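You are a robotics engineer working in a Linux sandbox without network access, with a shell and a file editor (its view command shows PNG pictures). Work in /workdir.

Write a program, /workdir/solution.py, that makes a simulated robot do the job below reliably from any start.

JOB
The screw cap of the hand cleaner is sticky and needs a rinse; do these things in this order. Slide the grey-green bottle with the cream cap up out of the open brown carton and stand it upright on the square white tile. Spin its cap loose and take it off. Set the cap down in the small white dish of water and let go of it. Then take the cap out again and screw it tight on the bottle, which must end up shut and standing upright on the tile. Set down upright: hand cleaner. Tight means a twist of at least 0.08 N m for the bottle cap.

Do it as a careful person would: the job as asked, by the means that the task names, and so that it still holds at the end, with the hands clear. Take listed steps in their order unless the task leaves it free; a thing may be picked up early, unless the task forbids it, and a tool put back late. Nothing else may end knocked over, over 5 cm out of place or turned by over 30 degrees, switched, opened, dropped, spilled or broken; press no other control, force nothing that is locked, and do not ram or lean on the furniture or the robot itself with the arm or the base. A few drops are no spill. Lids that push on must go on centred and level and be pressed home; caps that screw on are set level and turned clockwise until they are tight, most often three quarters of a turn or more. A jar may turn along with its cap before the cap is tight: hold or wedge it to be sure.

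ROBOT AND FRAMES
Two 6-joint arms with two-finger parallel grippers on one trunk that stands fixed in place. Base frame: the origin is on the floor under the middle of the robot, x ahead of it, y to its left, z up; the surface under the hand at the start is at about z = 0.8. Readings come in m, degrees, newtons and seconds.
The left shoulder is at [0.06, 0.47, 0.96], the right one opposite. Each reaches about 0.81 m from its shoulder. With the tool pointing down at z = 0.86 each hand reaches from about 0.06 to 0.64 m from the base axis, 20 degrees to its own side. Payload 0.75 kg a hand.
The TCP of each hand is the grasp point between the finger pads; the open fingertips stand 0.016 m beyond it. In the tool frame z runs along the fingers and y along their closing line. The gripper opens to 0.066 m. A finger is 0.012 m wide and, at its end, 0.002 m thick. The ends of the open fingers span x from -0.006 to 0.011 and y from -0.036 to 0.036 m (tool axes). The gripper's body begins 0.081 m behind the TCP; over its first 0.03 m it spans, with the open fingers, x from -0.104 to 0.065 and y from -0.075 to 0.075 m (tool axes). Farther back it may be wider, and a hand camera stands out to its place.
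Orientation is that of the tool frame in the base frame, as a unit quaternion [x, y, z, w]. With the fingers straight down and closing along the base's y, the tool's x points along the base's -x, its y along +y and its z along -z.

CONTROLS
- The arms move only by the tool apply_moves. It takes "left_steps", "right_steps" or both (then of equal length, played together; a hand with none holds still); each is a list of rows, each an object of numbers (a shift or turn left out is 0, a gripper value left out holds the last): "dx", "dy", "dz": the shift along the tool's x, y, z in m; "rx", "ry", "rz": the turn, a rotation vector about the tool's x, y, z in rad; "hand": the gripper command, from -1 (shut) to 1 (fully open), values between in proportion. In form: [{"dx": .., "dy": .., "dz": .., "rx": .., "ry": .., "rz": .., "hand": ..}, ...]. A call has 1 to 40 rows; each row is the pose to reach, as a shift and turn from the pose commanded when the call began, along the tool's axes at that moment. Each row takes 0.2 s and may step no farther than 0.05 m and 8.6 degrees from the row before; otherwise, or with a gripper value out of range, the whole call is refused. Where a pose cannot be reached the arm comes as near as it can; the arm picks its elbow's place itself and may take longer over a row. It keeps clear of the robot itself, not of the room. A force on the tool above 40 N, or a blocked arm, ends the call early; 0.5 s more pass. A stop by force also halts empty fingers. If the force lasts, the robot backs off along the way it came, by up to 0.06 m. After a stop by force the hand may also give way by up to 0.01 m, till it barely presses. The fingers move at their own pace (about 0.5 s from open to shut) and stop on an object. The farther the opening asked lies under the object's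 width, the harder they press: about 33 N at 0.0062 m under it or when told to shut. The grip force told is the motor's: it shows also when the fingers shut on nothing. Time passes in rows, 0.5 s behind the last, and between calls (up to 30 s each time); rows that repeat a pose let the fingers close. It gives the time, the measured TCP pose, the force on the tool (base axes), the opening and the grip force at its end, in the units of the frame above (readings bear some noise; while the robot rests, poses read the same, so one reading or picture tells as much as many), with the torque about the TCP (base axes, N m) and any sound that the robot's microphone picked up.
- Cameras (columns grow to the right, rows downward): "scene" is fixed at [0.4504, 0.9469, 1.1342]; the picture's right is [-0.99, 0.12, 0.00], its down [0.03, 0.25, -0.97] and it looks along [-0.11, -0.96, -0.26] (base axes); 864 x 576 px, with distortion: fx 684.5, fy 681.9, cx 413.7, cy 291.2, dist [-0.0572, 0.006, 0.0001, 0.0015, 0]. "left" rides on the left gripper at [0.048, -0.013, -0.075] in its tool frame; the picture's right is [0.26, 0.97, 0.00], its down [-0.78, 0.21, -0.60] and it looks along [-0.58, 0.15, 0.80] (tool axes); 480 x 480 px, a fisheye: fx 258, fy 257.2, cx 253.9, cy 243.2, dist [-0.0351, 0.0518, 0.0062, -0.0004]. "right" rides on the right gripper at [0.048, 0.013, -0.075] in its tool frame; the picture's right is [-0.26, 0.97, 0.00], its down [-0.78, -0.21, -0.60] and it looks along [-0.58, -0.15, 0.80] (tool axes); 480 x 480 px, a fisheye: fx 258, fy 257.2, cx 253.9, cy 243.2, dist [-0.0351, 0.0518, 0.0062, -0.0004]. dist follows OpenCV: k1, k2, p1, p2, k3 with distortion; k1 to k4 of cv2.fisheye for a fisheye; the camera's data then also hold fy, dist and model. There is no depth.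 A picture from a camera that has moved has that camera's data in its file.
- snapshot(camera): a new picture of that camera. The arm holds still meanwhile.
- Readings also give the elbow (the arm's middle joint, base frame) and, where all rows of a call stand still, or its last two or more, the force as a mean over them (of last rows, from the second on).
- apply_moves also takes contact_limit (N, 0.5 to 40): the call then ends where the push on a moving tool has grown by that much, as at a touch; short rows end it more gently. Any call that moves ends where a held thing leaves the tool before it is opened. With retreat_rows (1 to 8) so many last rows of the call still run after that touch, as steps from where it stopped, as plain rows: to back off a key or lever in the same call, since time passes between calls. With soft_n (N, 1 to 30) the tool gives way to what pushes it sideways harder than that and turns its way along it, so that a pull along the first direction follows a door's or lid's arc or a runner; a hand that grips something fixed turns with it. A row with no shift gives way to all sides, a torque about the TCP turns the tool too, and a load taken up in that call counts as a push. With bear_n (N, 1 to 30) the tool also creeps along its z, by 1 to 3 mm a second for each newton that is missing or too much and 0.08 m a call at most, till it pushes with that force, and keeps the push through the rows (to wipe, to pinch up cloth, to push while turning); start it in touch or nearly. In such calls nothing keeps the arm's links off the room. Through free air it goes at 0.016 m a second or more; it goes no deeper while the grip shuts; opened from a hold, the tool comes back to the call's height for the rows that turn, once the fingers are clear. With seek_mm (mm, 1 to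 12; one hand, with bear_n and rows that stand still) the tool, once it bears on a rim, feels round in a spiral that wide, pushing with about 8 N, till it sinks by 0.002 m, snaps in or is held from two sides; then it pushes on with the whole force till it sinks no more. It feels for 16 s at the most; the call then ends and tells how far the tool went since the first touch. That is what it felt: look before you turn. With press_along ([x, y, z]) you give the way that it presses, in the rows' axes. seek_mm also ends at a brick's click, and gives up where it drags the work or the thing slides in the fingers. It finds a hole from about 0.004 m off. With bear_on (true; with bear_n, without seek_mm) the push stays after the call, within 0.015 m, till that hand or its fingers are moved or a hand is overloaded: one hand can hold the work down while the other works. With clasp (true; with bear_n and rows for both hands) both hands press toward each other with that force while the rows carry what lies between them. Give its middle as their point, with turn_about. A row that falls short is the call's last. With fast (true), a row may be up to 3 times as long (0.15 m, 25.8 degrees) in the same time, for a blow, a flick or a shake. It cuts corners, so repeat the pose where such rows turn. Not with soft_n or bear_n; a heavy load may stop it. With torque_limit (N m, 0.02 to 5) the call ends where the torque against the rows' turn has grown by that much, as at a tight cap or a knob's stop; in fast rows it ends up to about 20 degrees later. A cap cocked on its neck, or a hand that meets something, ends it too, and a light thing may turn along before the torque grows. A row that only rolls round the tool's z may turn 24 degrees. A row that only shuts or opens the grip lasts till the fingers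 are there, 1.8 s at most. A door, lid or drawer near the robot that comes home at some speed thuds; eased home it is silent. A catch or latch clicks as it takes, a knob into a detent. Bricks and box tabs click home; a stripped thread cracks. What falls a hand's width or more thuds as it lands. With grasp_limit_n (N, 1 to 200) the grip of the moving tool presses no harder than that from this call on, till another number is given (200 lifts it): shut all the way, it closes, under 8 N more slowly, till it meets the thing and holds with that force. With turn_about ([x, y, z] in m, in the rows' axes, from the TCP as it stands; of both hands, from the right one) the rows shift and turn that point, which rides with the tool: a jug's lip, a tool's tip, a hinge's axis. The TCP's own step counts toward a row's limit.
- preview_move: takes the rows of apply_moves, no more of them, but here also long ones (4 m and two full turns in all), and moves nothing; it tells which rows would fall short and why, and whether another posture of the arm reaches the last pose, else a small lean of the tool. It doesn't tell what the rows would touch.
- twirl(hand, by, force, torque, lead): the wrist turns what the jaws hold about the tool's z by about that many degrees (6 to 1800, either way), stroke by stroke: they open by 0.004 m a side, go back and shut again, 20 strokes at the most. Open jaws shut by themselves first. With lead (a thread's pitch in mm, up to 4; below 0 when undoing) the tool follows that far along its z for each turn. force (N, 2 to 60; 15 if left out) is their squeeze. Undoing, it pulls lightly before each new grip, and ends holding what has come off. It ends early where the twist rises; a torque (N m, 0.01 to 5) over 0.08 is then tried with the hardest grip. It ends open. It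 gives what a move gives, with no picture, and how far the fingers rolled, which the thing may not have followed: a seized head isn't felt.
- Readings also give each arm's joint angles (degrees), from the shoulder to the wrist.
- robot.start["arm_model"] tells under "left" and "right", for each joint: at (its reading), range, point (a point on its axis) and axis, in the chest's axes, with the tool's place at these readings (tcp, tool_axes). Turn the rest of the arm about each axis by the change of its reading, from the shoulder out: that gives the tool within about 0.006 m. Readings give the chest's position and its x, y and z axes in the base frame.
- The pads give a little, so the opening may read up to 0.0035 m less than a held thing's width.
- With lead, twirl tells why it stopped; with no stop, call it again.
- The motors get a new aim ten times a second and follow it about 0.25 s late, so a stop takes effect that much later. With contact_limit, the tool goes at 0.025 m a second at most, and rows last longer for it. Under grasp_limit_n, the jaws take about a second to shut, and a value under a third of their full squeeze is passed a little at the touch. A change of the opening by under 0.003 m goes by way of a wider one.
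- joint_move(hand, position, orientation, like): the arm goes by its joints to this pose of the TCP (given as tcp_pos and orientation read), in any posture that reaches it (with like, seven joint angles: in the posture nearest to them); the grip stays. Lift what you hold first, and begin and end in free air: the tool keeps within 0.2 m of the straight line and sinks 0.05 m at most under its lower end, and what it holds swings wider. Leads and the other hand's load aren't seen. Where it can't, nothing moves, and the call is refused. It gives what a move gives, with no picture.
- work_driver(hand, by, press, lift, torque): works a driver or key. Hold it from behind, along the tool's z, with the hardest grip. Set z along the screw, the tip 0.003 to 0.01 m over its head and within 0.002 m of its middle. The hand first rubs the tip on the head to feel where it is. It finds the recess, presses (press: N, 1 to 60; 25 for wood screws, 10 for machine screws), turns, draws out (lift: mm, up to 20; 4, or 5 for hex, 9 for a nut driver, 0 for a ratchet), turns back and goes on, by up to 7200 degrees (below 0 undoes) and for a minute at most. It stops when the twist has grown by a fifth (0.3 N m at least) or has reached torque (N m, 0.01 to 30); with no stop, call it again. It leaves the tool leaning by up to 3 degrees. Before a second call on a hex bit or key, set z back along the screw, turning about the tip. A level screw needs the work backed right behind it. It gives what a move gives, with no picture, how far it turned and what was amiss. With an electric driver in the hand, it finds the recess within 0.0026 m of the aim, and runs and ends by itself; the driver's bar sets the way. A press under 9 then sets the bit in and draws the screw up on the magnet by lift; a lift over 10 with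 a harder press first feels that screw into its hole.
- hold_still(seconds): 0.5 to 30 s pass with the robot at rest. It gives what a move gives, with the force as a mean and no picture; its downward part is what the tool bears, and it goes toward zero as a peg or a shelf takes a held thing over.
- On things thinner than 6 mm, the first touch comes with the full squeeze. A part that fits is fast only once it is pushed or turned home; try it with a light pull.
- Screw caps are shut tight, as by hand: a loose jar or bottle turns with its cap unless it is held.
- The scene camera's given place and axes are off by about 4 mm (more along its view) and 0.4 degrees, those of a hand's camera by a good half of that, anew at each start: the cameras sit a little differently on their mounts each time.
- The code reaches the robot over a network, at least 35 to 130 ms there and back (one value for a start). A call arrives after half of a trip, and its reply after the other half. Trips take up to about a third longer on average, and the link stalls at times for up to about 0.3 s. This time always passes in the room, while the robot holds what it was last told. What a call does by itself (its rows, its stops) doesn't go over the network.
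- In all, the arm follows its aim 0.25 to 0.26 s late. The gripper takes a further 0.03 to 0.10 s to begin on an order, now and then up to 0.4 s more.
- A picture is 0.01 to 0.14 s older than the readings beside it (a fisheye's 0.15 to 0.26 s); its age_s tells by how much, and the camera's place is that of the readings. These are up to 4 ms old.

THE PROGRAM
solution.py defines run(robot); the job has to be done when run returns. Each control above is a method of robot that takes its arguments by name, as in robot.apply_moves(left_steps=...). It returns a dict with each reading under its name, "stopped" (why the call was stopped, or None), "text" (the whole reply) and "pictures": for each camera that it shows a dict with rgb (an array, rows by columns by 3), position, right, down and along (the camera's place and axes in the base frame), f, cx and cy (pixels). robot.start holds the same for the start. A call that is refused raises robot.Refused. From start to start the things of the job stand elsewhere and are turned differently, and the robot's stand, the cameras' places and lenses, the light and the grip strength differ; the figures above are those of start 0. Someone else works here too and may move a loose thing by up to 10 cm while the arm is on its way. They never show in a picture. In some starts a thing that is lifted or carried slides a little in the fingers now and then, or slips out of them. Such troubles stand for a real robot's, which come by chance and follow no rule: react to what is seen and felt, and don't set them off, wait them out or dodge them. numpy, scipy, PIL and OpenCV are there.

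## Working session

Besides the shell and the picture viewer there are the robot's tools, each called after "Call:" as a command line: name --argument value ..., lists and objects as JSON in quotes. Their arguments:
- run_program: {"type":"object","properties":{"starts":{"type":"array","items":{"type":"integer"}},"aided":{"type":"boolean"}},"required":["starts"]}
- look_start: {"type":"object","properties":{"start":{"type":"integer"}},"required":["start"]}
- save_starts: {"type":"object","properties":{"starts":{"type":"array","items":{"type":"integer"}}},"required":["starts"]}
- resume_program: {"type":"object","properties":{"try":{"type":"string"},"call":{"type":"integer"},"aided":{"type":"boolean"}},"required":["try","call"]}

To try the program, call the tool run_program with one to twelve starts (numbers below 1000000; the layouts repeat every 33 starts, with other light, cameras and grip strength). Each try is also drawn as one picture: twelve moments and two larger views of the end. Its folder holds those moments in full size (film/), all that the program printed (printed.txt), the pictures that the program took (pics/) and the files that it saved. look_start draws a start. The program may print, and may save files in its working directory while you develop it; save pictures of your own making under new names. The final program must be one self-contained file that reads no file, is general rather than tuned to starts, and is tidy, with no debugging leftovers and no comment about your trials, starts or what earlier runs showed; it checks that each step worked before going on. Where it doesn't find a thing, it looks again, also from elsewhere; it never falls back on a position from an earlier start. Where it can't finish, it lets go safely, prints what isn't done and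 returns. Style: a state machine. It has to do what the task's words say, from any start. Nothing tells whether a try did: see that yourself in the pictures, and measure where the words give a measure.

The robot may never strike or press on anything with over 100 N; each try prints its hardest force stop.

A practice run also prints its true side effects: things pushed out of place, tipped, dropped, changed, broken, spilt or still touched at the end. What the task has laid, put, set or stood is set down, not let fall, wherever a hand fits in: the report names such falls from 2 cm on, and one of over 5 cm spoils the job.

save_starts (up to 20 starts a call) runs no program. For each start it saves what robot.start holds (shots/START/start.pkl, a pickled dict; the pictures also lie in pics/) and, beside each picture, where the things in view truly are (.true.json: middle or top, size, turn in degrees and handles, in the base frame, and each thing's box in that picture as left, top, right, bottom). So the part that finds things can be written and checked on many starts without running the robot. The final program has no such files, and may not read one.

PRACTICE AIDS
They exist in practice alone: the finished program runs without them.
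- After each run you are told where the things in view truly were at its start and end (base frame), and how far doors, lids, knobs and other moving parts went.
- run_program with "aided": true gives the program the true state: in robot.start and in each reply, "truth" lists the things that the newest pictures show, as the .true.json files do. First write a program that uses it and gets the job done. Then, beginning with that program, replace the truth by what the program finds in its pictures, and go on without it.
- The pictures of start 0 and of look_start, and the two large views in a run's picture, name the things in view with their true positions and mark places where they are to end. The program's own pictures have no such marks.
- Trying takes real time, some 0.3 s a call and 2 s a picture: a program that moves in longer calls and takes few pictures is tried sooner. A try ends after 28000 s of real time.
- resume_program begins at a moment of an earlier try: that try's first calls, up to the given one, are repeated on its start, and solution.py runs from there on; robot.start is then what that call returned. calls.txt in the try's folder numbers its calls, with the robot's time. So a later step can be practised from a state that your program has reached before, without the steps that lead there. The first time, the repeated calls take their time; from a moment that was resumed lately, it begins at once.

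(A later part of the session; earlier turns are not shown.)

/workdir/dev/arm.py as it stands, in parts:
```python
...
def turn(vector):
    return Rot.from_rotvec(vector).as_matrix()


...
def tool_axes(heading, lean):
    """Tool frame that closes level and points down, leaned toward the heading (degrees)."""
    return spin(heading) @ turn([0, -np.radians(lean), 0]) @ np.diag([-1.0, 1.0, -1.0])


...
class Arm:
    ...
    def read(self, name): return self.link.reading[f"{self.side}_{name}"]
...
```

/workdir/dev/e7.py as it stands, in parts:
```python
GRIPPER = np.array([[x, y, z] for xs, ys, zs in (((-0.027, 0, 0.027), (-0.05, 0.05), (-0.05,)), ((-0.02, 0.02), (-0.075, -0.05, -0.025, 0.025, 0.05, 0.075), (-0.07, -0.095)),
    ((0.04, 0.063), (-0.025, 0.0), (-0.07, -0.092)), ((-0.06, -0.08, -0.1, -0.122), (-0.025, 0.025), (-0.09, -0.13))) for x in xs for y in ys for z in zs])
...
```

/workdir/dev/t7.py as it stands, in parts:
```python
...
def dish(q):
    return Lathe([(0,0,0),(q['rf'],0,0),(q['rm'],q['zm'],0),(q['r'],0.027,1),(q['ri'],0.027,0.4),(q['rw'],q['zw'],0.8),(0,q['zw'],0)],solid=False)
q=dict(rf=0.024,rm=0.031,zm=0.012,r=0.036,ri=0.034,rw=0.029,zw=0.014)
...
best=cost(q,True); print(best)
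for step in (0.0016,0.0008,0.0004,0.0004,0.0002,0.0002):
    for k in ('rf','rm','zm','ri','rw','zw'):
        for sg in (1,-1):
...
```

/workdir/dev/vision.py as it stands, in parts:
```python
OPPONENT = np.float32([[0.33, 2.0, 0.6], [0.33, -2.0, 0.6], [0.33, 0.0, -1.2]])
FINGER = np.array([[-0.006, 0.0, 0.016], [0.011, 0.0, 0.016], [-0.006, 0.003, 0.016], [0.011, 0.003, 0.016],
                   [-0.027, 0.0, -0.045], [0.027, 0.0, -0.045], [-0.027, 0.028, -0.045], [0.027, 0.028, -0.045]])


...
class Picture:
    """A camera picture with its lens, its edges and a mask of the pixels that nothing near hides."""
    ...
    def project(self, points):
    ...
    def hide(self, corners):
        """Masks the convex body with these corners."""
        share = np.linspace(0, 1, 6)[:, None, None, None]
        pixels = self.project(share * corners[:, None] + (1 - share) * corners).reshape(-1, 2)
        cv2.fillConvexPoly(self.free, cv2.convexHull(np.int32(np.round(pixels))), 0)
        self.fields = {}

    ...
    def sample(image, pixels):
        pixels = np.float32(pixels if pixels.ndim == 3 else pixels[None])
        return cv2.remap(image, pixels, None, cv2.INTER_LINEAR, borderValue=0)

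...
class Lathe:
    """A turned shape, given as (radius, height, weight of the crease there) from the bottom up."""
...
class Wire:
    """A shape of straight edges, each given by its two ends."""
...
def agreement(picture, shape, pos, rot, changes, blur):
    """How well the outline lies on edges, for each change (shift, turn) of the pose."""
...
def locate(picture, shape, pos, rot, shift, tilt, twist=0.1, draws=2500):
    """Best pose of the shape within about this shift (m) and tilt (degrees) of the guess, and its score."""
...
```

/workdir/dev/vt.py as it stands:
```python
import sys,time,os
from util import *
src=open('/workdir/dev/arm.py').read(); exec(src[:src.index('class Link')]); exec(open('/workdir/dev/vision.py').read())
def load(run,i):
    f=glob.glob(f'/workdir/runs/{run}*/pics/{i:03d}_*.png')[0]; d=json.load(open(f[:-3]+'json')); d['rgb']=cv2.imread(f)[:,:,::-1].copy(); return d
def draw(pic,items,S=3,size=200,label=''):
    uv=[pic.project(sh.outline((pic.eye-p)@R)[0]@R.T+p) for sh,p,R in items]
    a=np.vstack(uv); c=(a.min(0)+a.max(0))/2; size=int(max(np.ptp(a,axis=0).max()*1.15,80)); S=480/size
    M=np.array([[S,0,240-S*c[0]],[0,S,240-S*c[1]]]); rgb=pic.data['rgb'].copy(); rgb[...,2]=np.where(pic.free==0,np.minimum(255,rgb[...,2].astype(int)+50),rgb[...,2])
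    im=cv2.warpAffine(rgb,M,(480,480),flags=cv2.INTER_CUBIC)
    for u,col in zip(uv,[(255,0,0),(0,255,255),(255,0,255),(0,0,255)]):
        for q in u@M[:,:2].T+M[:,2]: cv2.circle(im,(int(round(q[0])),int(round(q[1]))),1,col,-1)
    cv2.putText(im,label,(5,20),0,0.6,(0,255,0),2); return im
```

View /workdir/v/a.jpg

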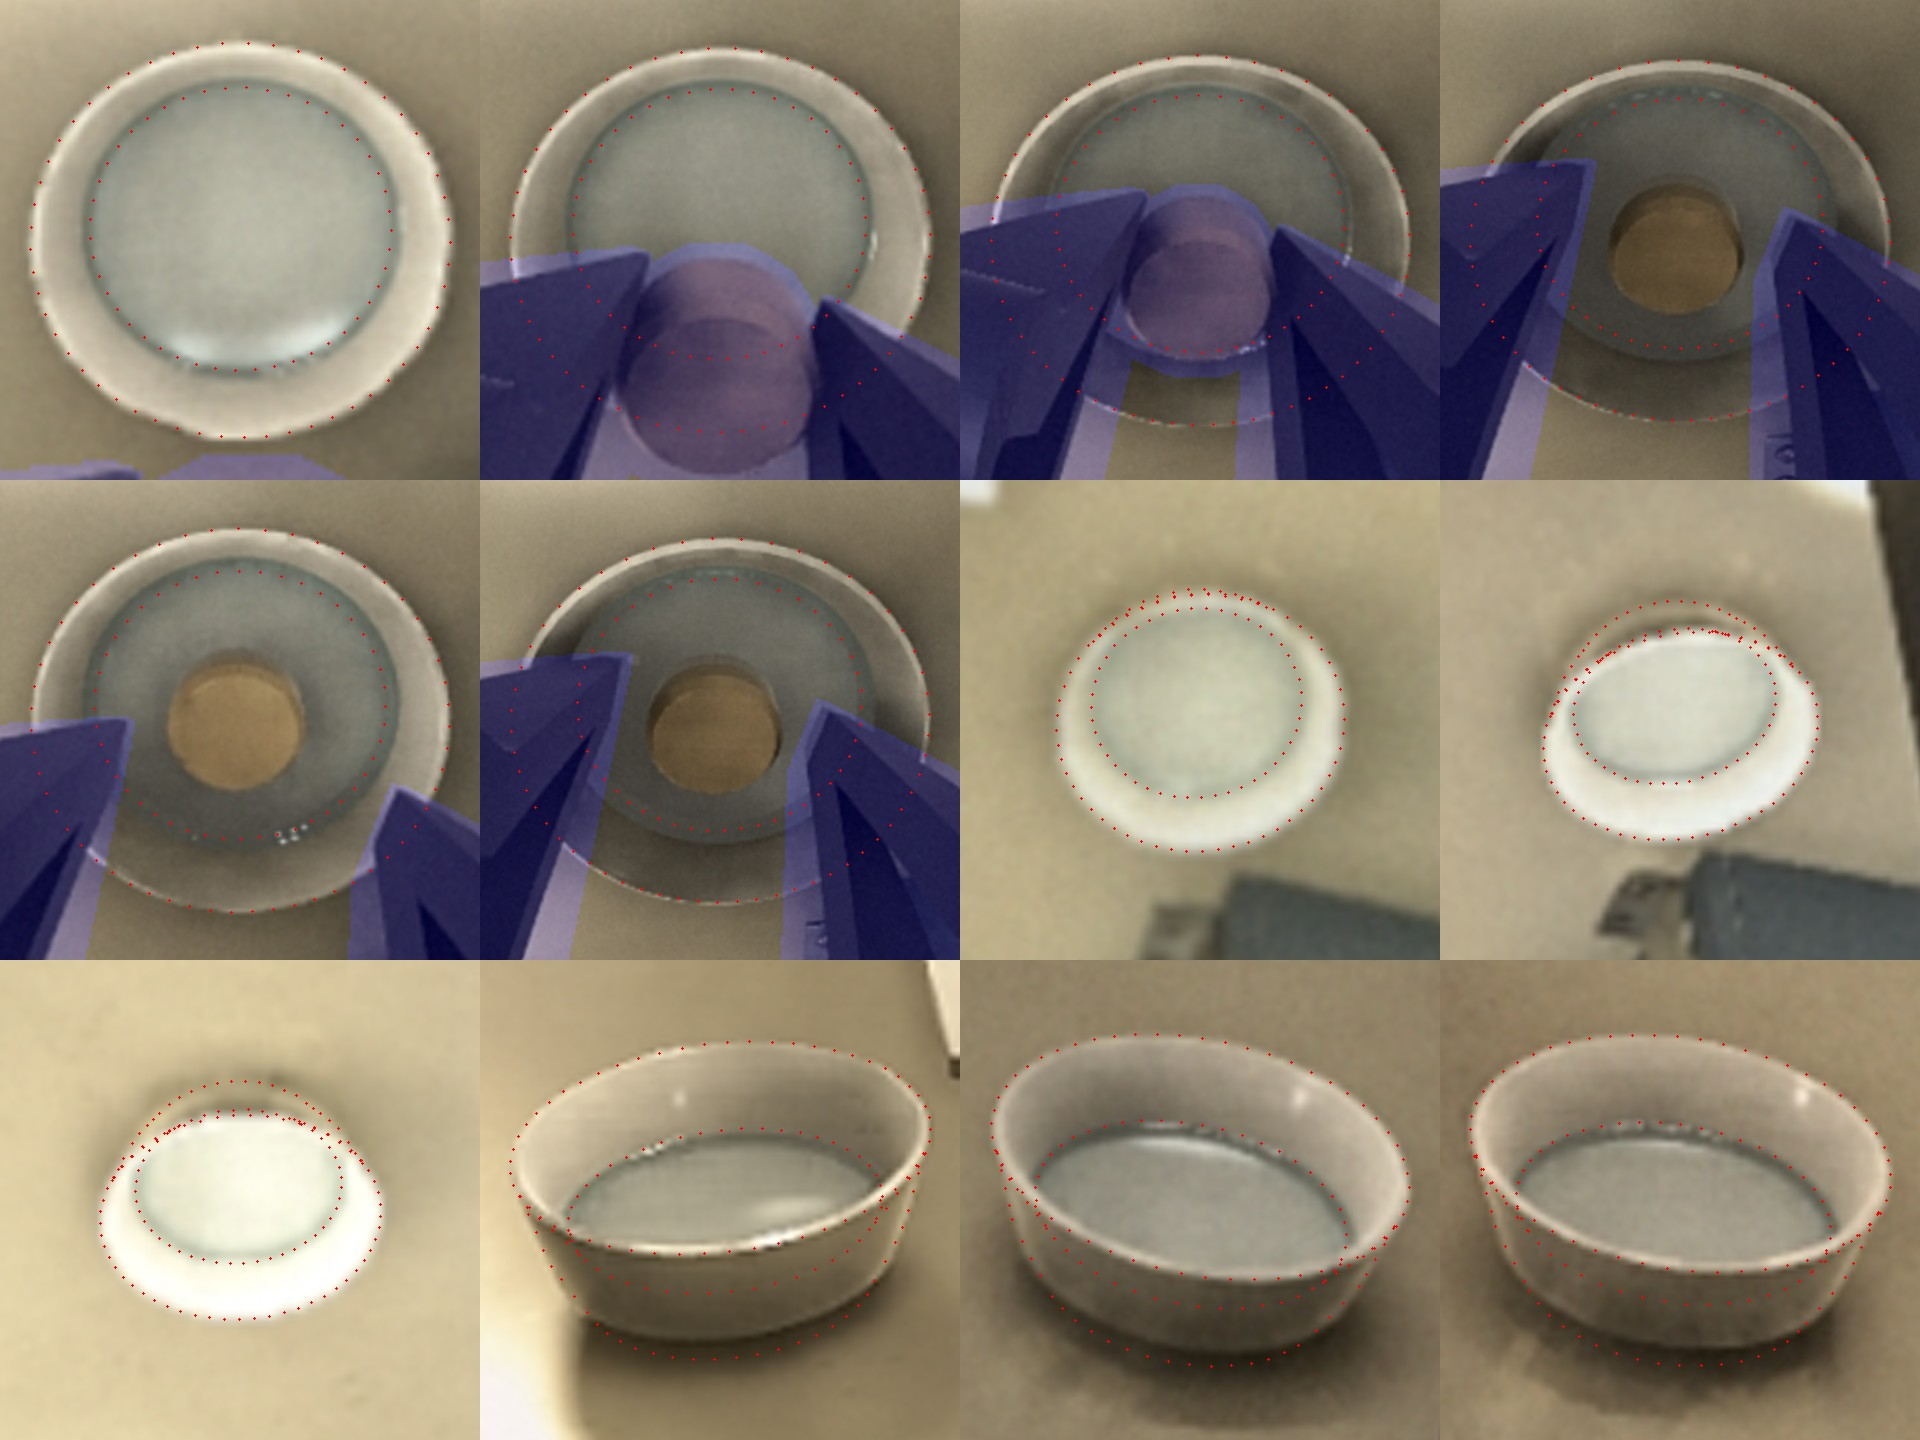

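```bash
cd /workdir/dev; sed -i "s/^q=dict(rf=.*/q=dict(rf=0.02,rm=0.0305,zm=0.007,r=0.0357,ri=0.0345,rw=0.0293,zw=0.012)/; s/(q\['ri'\],0.027,0.4)/(q['ri'],0.027,0)/; s/for k in ('rf','rm','zm','ri','rw','zw')/for k in ('rm','rw','zw')/; s/(0.0016,0.0008,0.0004,0.0004,0.0002,0.0002)/(0.0004,0.0004,0.0002)/" t7.py; python t7.py | tail -13
python - <<'E'
s=open('vision.py').read()
s=s.replace('''FINGER = np.array([[-0.006, 0.0, 0.016], [0.011, 0.0, 0.016], [-0.006, 0.003, 0.016], [0.011, 0.003, 0.016],
                   [-0.027, 0.0, -0.045], [0.027, 0.0, -0.045], [-0.027, 0.028, -0.045], [0.027, 0.028, -0.045]])
''','''FINGER = np.array([[-0.002, -0.001, 0.017], [0.0105, -0.001, 0.017], [-0.002, 0.002, 0.017], [0.0105, 0.002, 0.017],
                   [-0.028, 0.005, -0.06], [0.03, 0.005, -0.06], [-0.028, 0.04, -0.06], [0.025, 0.04, -0.06]])
''')
s+='''

def search(picture, shape, low, high, twist=0.0):
    """Poses of an upright shape between two corners of the table, each with its score, the best first."""
    random, hits = np.random.default_rng(0), []
    cells = np.stack(np.meshgrid(*(np.arange(a + 0.03, b + 0.03, 0.06) for a, b in zip(low[:2], high[:2])), low[2]), -1).reshape(-1, 3)
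    for cell in cells[picture.sample(cv2.dilate(picture.free, np.ones((25, 25))), picture.project(cells))[0] > 0]:
        changes = random.uniform(-1, 1, (700, 6)) * [0.032, 0.032, 0.008, 0, 0, np.radians(twist)]
        scores = agreement(picture, shape, cell, np.eye(3), changes, 2.0)
        hits.append((scores.max(), cell + changes[scores.argmax(), :3], turn(changes[scores.argmax(), 3:])))
    hits.sort(key=lambda hit: -hit[0])
    return sorted((locate(picture, shape, pos, rot, 0.008, 1.5, 0.1 + twist / 8, 900) for _, pos, rot in hits[:6]), key=lambda fit: -fit[2])
'''
open('vision.py','w').write(s)
E
cat > shapes.py <<'E'
BODY_PROFILE = [(0.031, -0.062, 0), (0.031, -0.0343, 0), (0.0252, -0.0171, 0.7), (0.0098, -0.0081, 0)]
CAP_PROFILE = [(0.0098, -0.0076, 0), (0.0126, -0.0076, 0), (0.0126, 0.0053, 0.4), (0.0112, 0.0075, 0.5), (0, 0.0075, 0)]
BOTTLE = Lathe(BODY_PROFILE + CAP_PROFILE)
CAP = Lathe(CAP_PROFILE)
DISH = Lathe([(0, 0, 0), (0.02, 0, 0), (0.0305, 0.007, 0), (0.0357, 0.027, 1), (0.0345, 0.027, 0), (0.0293, 0.012, 0.8), (0, 0.012, 0)], solid=False)
SQUARE = 0.075 * np.array([[1, 1, 0], [-1, 1, 0], [-1, -1, 0], [1, -1, 0]])
TILE = Wire(np.stack([SQUARE, np.roll(SQUARE, 1, 0)], 1), 0.007)
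E
cat >> vt.py <<'E'
exec(open('/workdir/dev/shapes.py').read())
def shot(s,cam):
    st=pickle.load(open(f'/workdir/shots/{s}/start.pkl','rb')); pic=Picture(st['pictures'][cam])
    if cam!='scene':
        p=np.array(st[cam+'_tcp_pos']); R=Rot.from_quat(st[cam+'_orientation']).as_matrix()
        for sg in (1,-1): pic.hide((FINGER+[0,0.031,0])*[1,sg,1]@R.T+p)
    T={}
    for c in ('scene','left','right'):
        for t in json.load(open(f'/workdir/shots/{s}/pics/000_{c}.true.json'))['things']:
            T.setdefault(t['name'],np.array(t.get('centre',t.get('top'))))
    return pic,dict(bottle=T['bottle cap'],tile=np.r_[T['baking tile'][:2],.806],dish=np.r_[T['mixing dish'][:2],.8])
E
cat > t8.py <<'E'
from vt import *
for s in range(int(sys.argv[1]),33,2):
    out=f'{s:2d}'
    for cam,names in (('scene',('bottle','tile','dish')),('left',('tile','dish'))):
        pic,T=shot(s,cam)
        for n in names:
            sh,z,tw=dict(bottle=(BOTTLE,.936,0),tile=(TILE,.806,45),dish=(DISH,.8,0))[n]; t=time.time()
            F=search(pic,sh,(0.28,-0.28,z),(0.7,0.56,z),tw); e=[np.linalg.norm(f[0]-T[n]) for f in F]
            good=[(f[2],x) for f,x in zip(F,e) if x<0.05]; bad=[f[2] for f,x in zip(F,e) if x>=0.05]
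            out+=f" |{cam[0]}{n[0]} "+(f"{good[0][0]:.2f} {good[0][1]*1000:2.0f}" if good else ' --  --')+f" {max(bad+[0]):.2f}"
    print(out,round(time.time()-t,1),flush=True)
E
(OMP_NUM_THREADS=1 python t8.py 0 > /tmp/a & OMP_NUM_THREADS=1 python t8.py 1 > /tmp/b; wait); sort -n /tmp/a /tmp/b
```

```text
0.4 {'rf': 20.0, 'rm': 29.3, 'zm': 7.0, 'r': 35.7, 'ri': 34.5, 'rw': 28.9, 'zw': 12.4}
[ 0.4 -0.4 -2.7] [ 0.1 -0.5 -0. ]
[ 0.4  0.3 -3.5] [-0.3 -0.6 -0. ]
[ 0.5  0.9 -2.9] [-0.  -0.9  0. ]
[-1.   0.1 -3.6] [0.3 0.3 0. ]
[-1.4 -0.4 -2.3] [-0.2  0.7 -0. ]
[-2.5 -0.6 -3.5] [0.1 0.6 0. ]
[-5.8  8.6  9.4] [ 1. -1.  0.]
[  1.4 -10.8  -1.1] [ 0.6 -0.7  0. ]
[ 0.2 -2.8  3.5] [ 1.2 -0.9  0. ]
[0.1 5.1 2.9] [-0.8 -0.1  0. ]
[-0.5 -5.5  7.9] [-0.1  0.9  0. ]
[2.3 1.4 1. ] [ 0.1  0.5 -0. ]
 0 |sb 0.73 39 0.33 |st 0.98  5 0.52 |sd 0.65  1 0.56 |lt 0.69 10 0.74 |ld 0.87 13 0.47 1.5
 1 |sb 0.82  9 0.25 |st 0.98 14 0.83 |sd 0.65 12 0.32 |lt 0.98  7 0.50 |ld 0.82 11 0.62 1.4
 2 |sb 0.82  6 0.32 |st 0.98 11 0.82 |sd  --  -- 0.43 |lt  --  -- 0.88 |ld  --  -- 0.70 1.4
 3 |sb 0.73 29 0.32 |st 0.98  4 0.69 |sd 0.67  3 0.49 |lt 0.98 16 0.46 |ld 0.86 20 0.39 1.6
 4 |sb 0.82  5 0.28 |st 0.98  5 0.81 |sd 0.67  4 0.37 |lt 0.98 17 0.42 |ld 0.80 26 0.44 1.3
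 5 |sb 0.74  4 0.25 |st 0.62 14 0.83 |sd 0.52 37 0.46 |lt 0.96 10 0.56 |ld 0.82  4 0.45 1.8
 6 |sb 0.87  5 0.29 |st 0.98  4 0.62 |sd 0.58  6 0.34 |lt 0.97 12 0.53 |ld  --  -- 0.63 1.6
 7 |sb 0.81 10 0.23 |st 0.99  8 0.80 |sd  --  -- 0.34 |lt 0.98 11 0.52 |ld  --  -- 0.58 1.3
 8 |sb 0.86 21 0.27 |st 0.99 10 0.74 |sd 0.60 10 0.36 |lt 0.98 25 0.52 |ld 0.76 35 0.65 1.5
 9 |sb 0.66 36 0.34 |st 0.98  4 0.61 |sd 0.69  8 0.46 |lt 0.95 26 0.52 |ld 0.82 26 0.41 1.9
10 |sb 0.77  8 0.35 |st 0.71  9 0.75 |sd 0.57  6 0.25 |lt  --  -- 0.84 |ld  --  -- 0.75 1.9
11 |sb 0.65 24 0.30 |st 0.98  5 0.57 |sd 0.76  5 0.45 |lt 0.97 21 0.59 |ld 0.85 16 0.43 1.8
12 |sb 0.87  5 0.33 |st 0.99  8 0.64 |sd 0.70  3 0.31 |lt 0.98  6 0.50 |ld 0.57 18 0.35 1.5
13 |sb 0.84  7 0.29 |st 0.69 11 0.68 |sd 0.56  8 0.49 |lt 0.97  7 0.53 |ld 0.83 11 0.37 1.4
14 |sb 0.75 43 0.44 |st 0.93 26 0.46 |sd 0.66  6 0.37 |lt 0.95 11 0.52 |ld 0.72 14 0.36 2.4
15 |sb 0.81  6 0.35 |st 0.99  3 0.65 |sd 0.69  4 0.34 |lt 0.96 20 0.53 |ld 0.43 16 0.41 1.6
16 |sb 0.79  5 0.29 |st 0.71  6 0.63 |sd 0.60 24 0.49 |lt 0.97 11 0.54 |ld 0.77  7 0.60 1.5
17 |sb 0.72 11 0.69 |st 0.98  6 0.59 |sd 0.65 12 0.48 |lt 0.96 20 0.43 |ld 0.86 33 0.42 1.9
18 |sb 0.80  9 0.30 |st 0.96 22 0.62 |sd 0.62 13 0.31 |lt 0.97  9 0.41 |ld 0.87  8 0.47 1.7
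19 |sb 0.54 41 0.26 |st 0.98 15 0.62 |sd 0.47 32 0.47 |lt 0.98 32 0.52 |ld  --  -- 0.53 1.6
20 |sb 0.60  3 0.29 |st 0.98  3 0.62 |sd 0.68  5 0.37 |lt 0.97  8 0.60 |ld 0.78 10 0.50 1.7
21 |sb 0.74  6 0.29 |st 0.99  5 0.80 |sd 0.60  7 0.37 |lt 0.98  7 0.52 |ld 0.78 10 0.40 1.9
22 |sb 0.82 17 0.32 |st 0.98 10 0.69 |sd 0.67  3 0.37 |lt 0.96  4 0.51 |ld 0.76 12 0.53 1.5
23 |sb 0.84  5 0.29 |st 0.81 20 0.67 |sd 0.65  7 0.31 |lt 0.97 13 0.51 |ld 0.84  7 0.53 1.5
24 |sb 0.63 32 0.25 |st 0.98  5 0.66 |sd 0.69  2 0.40 |lt 0.98 24 0.42 |ld 0.78 24 0.46 1.6
25 |sb 0.73 12 0.34 |st 0.99  4 0.55 |sd 0.53  4 0.31 |lt 0.99 12 0.56 |ld 0.81 16 0.68 1.8
26 |sb 0.57  7 0.38 |st 0.98 10 0.58 |sd 0.56 16 0.50 |lt 0.79 15 0.55 |ld 0.85 14 0.43 1.7
27 |sb 0.64 42 0.62 |st 0.98  7 0.49 |sd 0.61  5 0.42 |lt 0.97 32 0.43 |ld 0.90 28 0.51 1.6
28 |sb 0.71 10 0.20 |st 0.58 15 0.61 |sd 0.41 42 0.44 |lt 0.94 13 0.44 |ld 0.89 14 0.51 1.3
29 |sb 0.80 12 0.22 |st 0.98 12 0.76 |sd 0.73 10 0.34 |lt 0.97  8 0.44 |ld 0.89 24 0.46 1.6
30 |sb 0.70  8 0.21 |st  --  -- 0.62 |sd 0.58 31 0.34 |lt 0.97 24 0.48 |ld 0.78 32 0.38 1.5
31 |sb 0.78  1 0.28 |st 0.81  4 0.57 |sd 0.54  3 0.44 |lt 0.98 11 0.45 |ld 0.93 16 0.45 1.3
32 |sb 0.85  4 0.31 |st 0.98  3 0.72 |sd 0.63  4 0.39 |lt 0.98  8 0.45 |ld 0.87  5 0.45 1.8
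```

```bash
cd /workdir/dev; cat > t9.py <<'E'
from vt import *
exec(open('e7.py').read().split('def run')[0])
sh=np.array([0.06,0.47,0.96])
for s in range(33):
    T={}
    for c in ('scene','left','right'):
        for t in json.load(open(f'/workdir/shots/{s}/pics/000_{c}.true.json'))['things']: T.setdefault(t['name'],np.array(t.get('centre',t.get('top'))))
    tile,dish,carton=T['baking tile'][:2],T['mixing dish'][:2],T['open carton'][:2]; corner=carton+[0.07,0.445]
    d=np.linalg.norm(tile-sh[:2]); spot=tile-(tile-sh[:2])/d*np.clip(d-0.53,0,0.03)
    def gap(P):
        D=corner-P[:,:2]; g=(np.linalg.norm(np.maximum(D,0),axis=1)+np.minimum(D.max(1),0)).min()
        b=np.hypot(np.maximum(np.linalg.norm(P[:,:2]-spot,axis=1)-np.interp(P[:,2],[.9,.922,.93],[.031,.026,.01]),0),np.maximum(P[:,2]-.936,0)).min()
        return min(g,b)
    az=np.degrees(np.arctan2(*(dish-sh[:2])[::-1])); out=''
    for lean in (0,10,20):
        b=[]
        for h in range(-165,166,5):
            G=tool_axes(az+h,lean); p=np.r_[dish,0.811]-0.012*G[:,2]; b.append((gap(GRIPPER@G.T+p),h))
        g,h=max(b,key=lambda x:min(x[0],0.03)-3e-5*abs(x[1])); out+=f' | l{lean}: {g*1000:3.0f} h{h:4d}'
    azt=np.degrees(np.arctan2(*(spot-sh[:2])[::-1]))
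    lean=next(a for a in range(40) if np.linalg.norm(np.r_[spot,.95]-.212*(tool_axes(azt+35,a))[:,2]-sh)<0.594)
    gb=min((lambda D:(np.linalg.norm(np.maximum(D,0),axis=1)+np.minimum(D.max(1),0)).min())(corner-(GRIPPER@tool_axes(azt+h,lean).T)[:,:2]-spot) for h in range(-45,46,5))
    print(f'{s:2d} tile {d:.3f} lean {lean:2d} cab@tile {gb*1000:3.0f} dish-tile {np.linalg.norm(dish-spot):.3f} corner-dish',np.round((corner-dish)*1000).astype(int),out)
E
python t9.py
```

```text
 0 tile 0.415 lean  0 cab@tile 133 dish-tile 0.181 corner-dish [57 27]  | l0:  26 h-110 | l10:  21 h -15 | l20:  27 h -20
 1 tile 0.516 lean  0 cab@tile 191 dish-tile 0.206 corner-dish [63 36]  | l0:  30 h -90 | l10:  30 h   0 | l20:  32 h   0
 2 tile 0.494 lean  0 cab@tile 199 dish-tile 0.189 corner-dish [112  37]  | l0:  56 h   0 | l10:  56 h   0 | l20:  56 h   0
 3 tile 0.445 lean  0 cab@tile 237 dish-tile 0.165 corner-dish [135 100]  | l0:  59 h   0 | l10:  59 h   0 | l20:  61 h   0
 4 tile 0.582 lean  0 cab@tile 175 dish-tile 0.151 corner-dish [110  79]  | l0:  48 h   0 | l10:  59 h   0 | l20:  72 h   0
 5 tile 0.479 lean  0 cab@tile 254 dish-tile 0.196 corner-dish [ 27 167]  | l0:  92 h   0 | l10:  84 h   0 | l20:  74 h   0
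 6 tile 0.586 lean  0 cab@tile 162 dish-tile 0.185 corner-dish [125  59]  | l0:  76 h   0 | l10:  76 h   0 | l20:  78 h   0
 7 tile 0.504 lean  0 cab@tile 215 dish-tile 0.273 corner-dish [148 -19]  | l0:  31 h -15 | l10:  43 h   0 | l20:  65 h   0
 8 tile 0.575 lean  0 cab@tile 172 dish-tile 0.165 corner-dish [39 77]  | l0:  31 h  30 | l10:  34 h  20 | l20:  35 h  10
 9 tile 0.478 lean  0 cab@tile 203 dish-tile 0.174 corner-dish [165  56]  | l0:  68 h   0 | l10:  76 h   0 | l20:  86 h   0
10 tile 0.627 lean 13 cab@tile 140 dish-tile 0.195 corner-dish [49 24]  | l0:  19 h-105 | l10:  15 h -10 | l20:  20 h -15
11 tile 0.553 lean  0 cab@tile 170 dish-tile 0.225 corner-dish [153  33]  | l0:  45 h   0 | l10:  56 h   0 | l20:  74 h   0
12 tile 0.534 lean  0 cab@tile 215 dish-tile 0.212 corner-dish [131  37]  | l0:  65 h   0 | l10:  65 h   0 | l20:  69 h   0
13 tile 0.613 lean  8 cab@tile 199 dish-tile 0.176 corner-dish [212  93]  | l0:  38 h   0 | l10:  68 h   0 | l20:  86 h   0
14 tile 0.577 lean  0 cab@tile 171 dish-tile 0.196 corner-dish [31 46]  | l0:  24 h -80 | l10:  15 h  20 | l20:  22 h  15
15 tile 0.544 lean  0 cab@tile 179 dish-tile 0.159 corner-dish [166  94]  | l0:  40 h   0 | l10:  62 h   0 | l20:  75 h   0
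16 tile 0.593 lean  2 cab@tile 164 dish-tile 0.160 corner-dish [39 77]  | l0:  31 h  30 | l10:  34 h  20 | l20:  35 h  10
17 tile 0.458 lean  0 cab@tile 240 dish-tile 0.213 corner-dish [94 62]  | l0:  49 h   0 | l10:  62 h   0 | l20:  66 h   0
18 tile 0.605 lean  6 cab@tile 188 dish-tile 0.145 corner-dish [ 90 106]  | l0:  42 h   0 | l10:  53 h   0 | l20:  65 h   0
19 tile 0.568 lean  0 cab@tile 194 dish-tile 0.289 corner-dish [ 75 -35]  | l0:  22 h-140 | l10:  12 h -45 | l20:  16 h -50
20 tile 0.533 lean  0 cab@tile 194 dish-tile 0.290 corner-dish [105 -40]  | l0:  33 h -45 | l10:  34 h -45 | l20:  33 h -40
21 tile 0.631 lean 14 cab@tile 175 dish-tile 0.210 corner-dish [213 100]  | l0:  58 h   0 | l10:  94 h   0 | l20: 117 h   0
22 tile 0.600 lean  4 cab@tile 222 dish-tile 0.213 corner-dish [25 90]  | l0:  34 h -35 | l10:  32 h  30 | l20:  33 h  20
23 tile 0.567 lean  0 cab@tile 201 dish-tile 0.123 corner-dish [112 121]  | l0:  33 h -30 | l10:  30 h -15 | l20:  31 h  -5
24 tile 0.545 lean  0 cab@tile 129 dish-tile 0.210 corner-dish [147   2]  | l0:  31 h  -5 | l10:  42 h   0 | l20:  63 h   0
25 tile 0.441 lean  0 cab@tile 200 dish-tile 0.192 corner-dish [49 81]  | l0:  36 h  20 | l10:  31 h   5 | l20:  39 h   0
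26 tile 0.486 lean  0 cab@tile 222 dish-tile 0.195 corner-dish [136  56]  | l0:  78 h   0 | l10:  78 h   0 | l20:  82 h   0
27 tile 0.590 lean  1 cab@tile  86 dish-tile 0.150 corner-dish [208 143]  | l0:  33 h  -5 | l10:  47 h   0 | l20:  63 h   0
28 tile 0.548 lean  0 cab@tile 192 dish-tile 0.160 corner-dish [78 90]  | l0:  42 h   0 | l10:  49 h   0 | l20:  60 h   0
29 tile 0.512 lean  0 cab@tile 208 dish-tile 0.187 corner-dish [96 69]  | l0:  50 h   0 | l10:  63 h   0 | l20:  75 h   0Traceback (most recent call last):
  File "/workdir/dev/t9.py", line 8, in <module>
    tile,dish,carton=T['baking tile'][:2],T['mixing dish'][:2],T['open carton'][:2]; corner=carton+[0.07,0.445]
                                                               ~^^^^^^^^^^^^^^^
KeyError: 'open carton'
```

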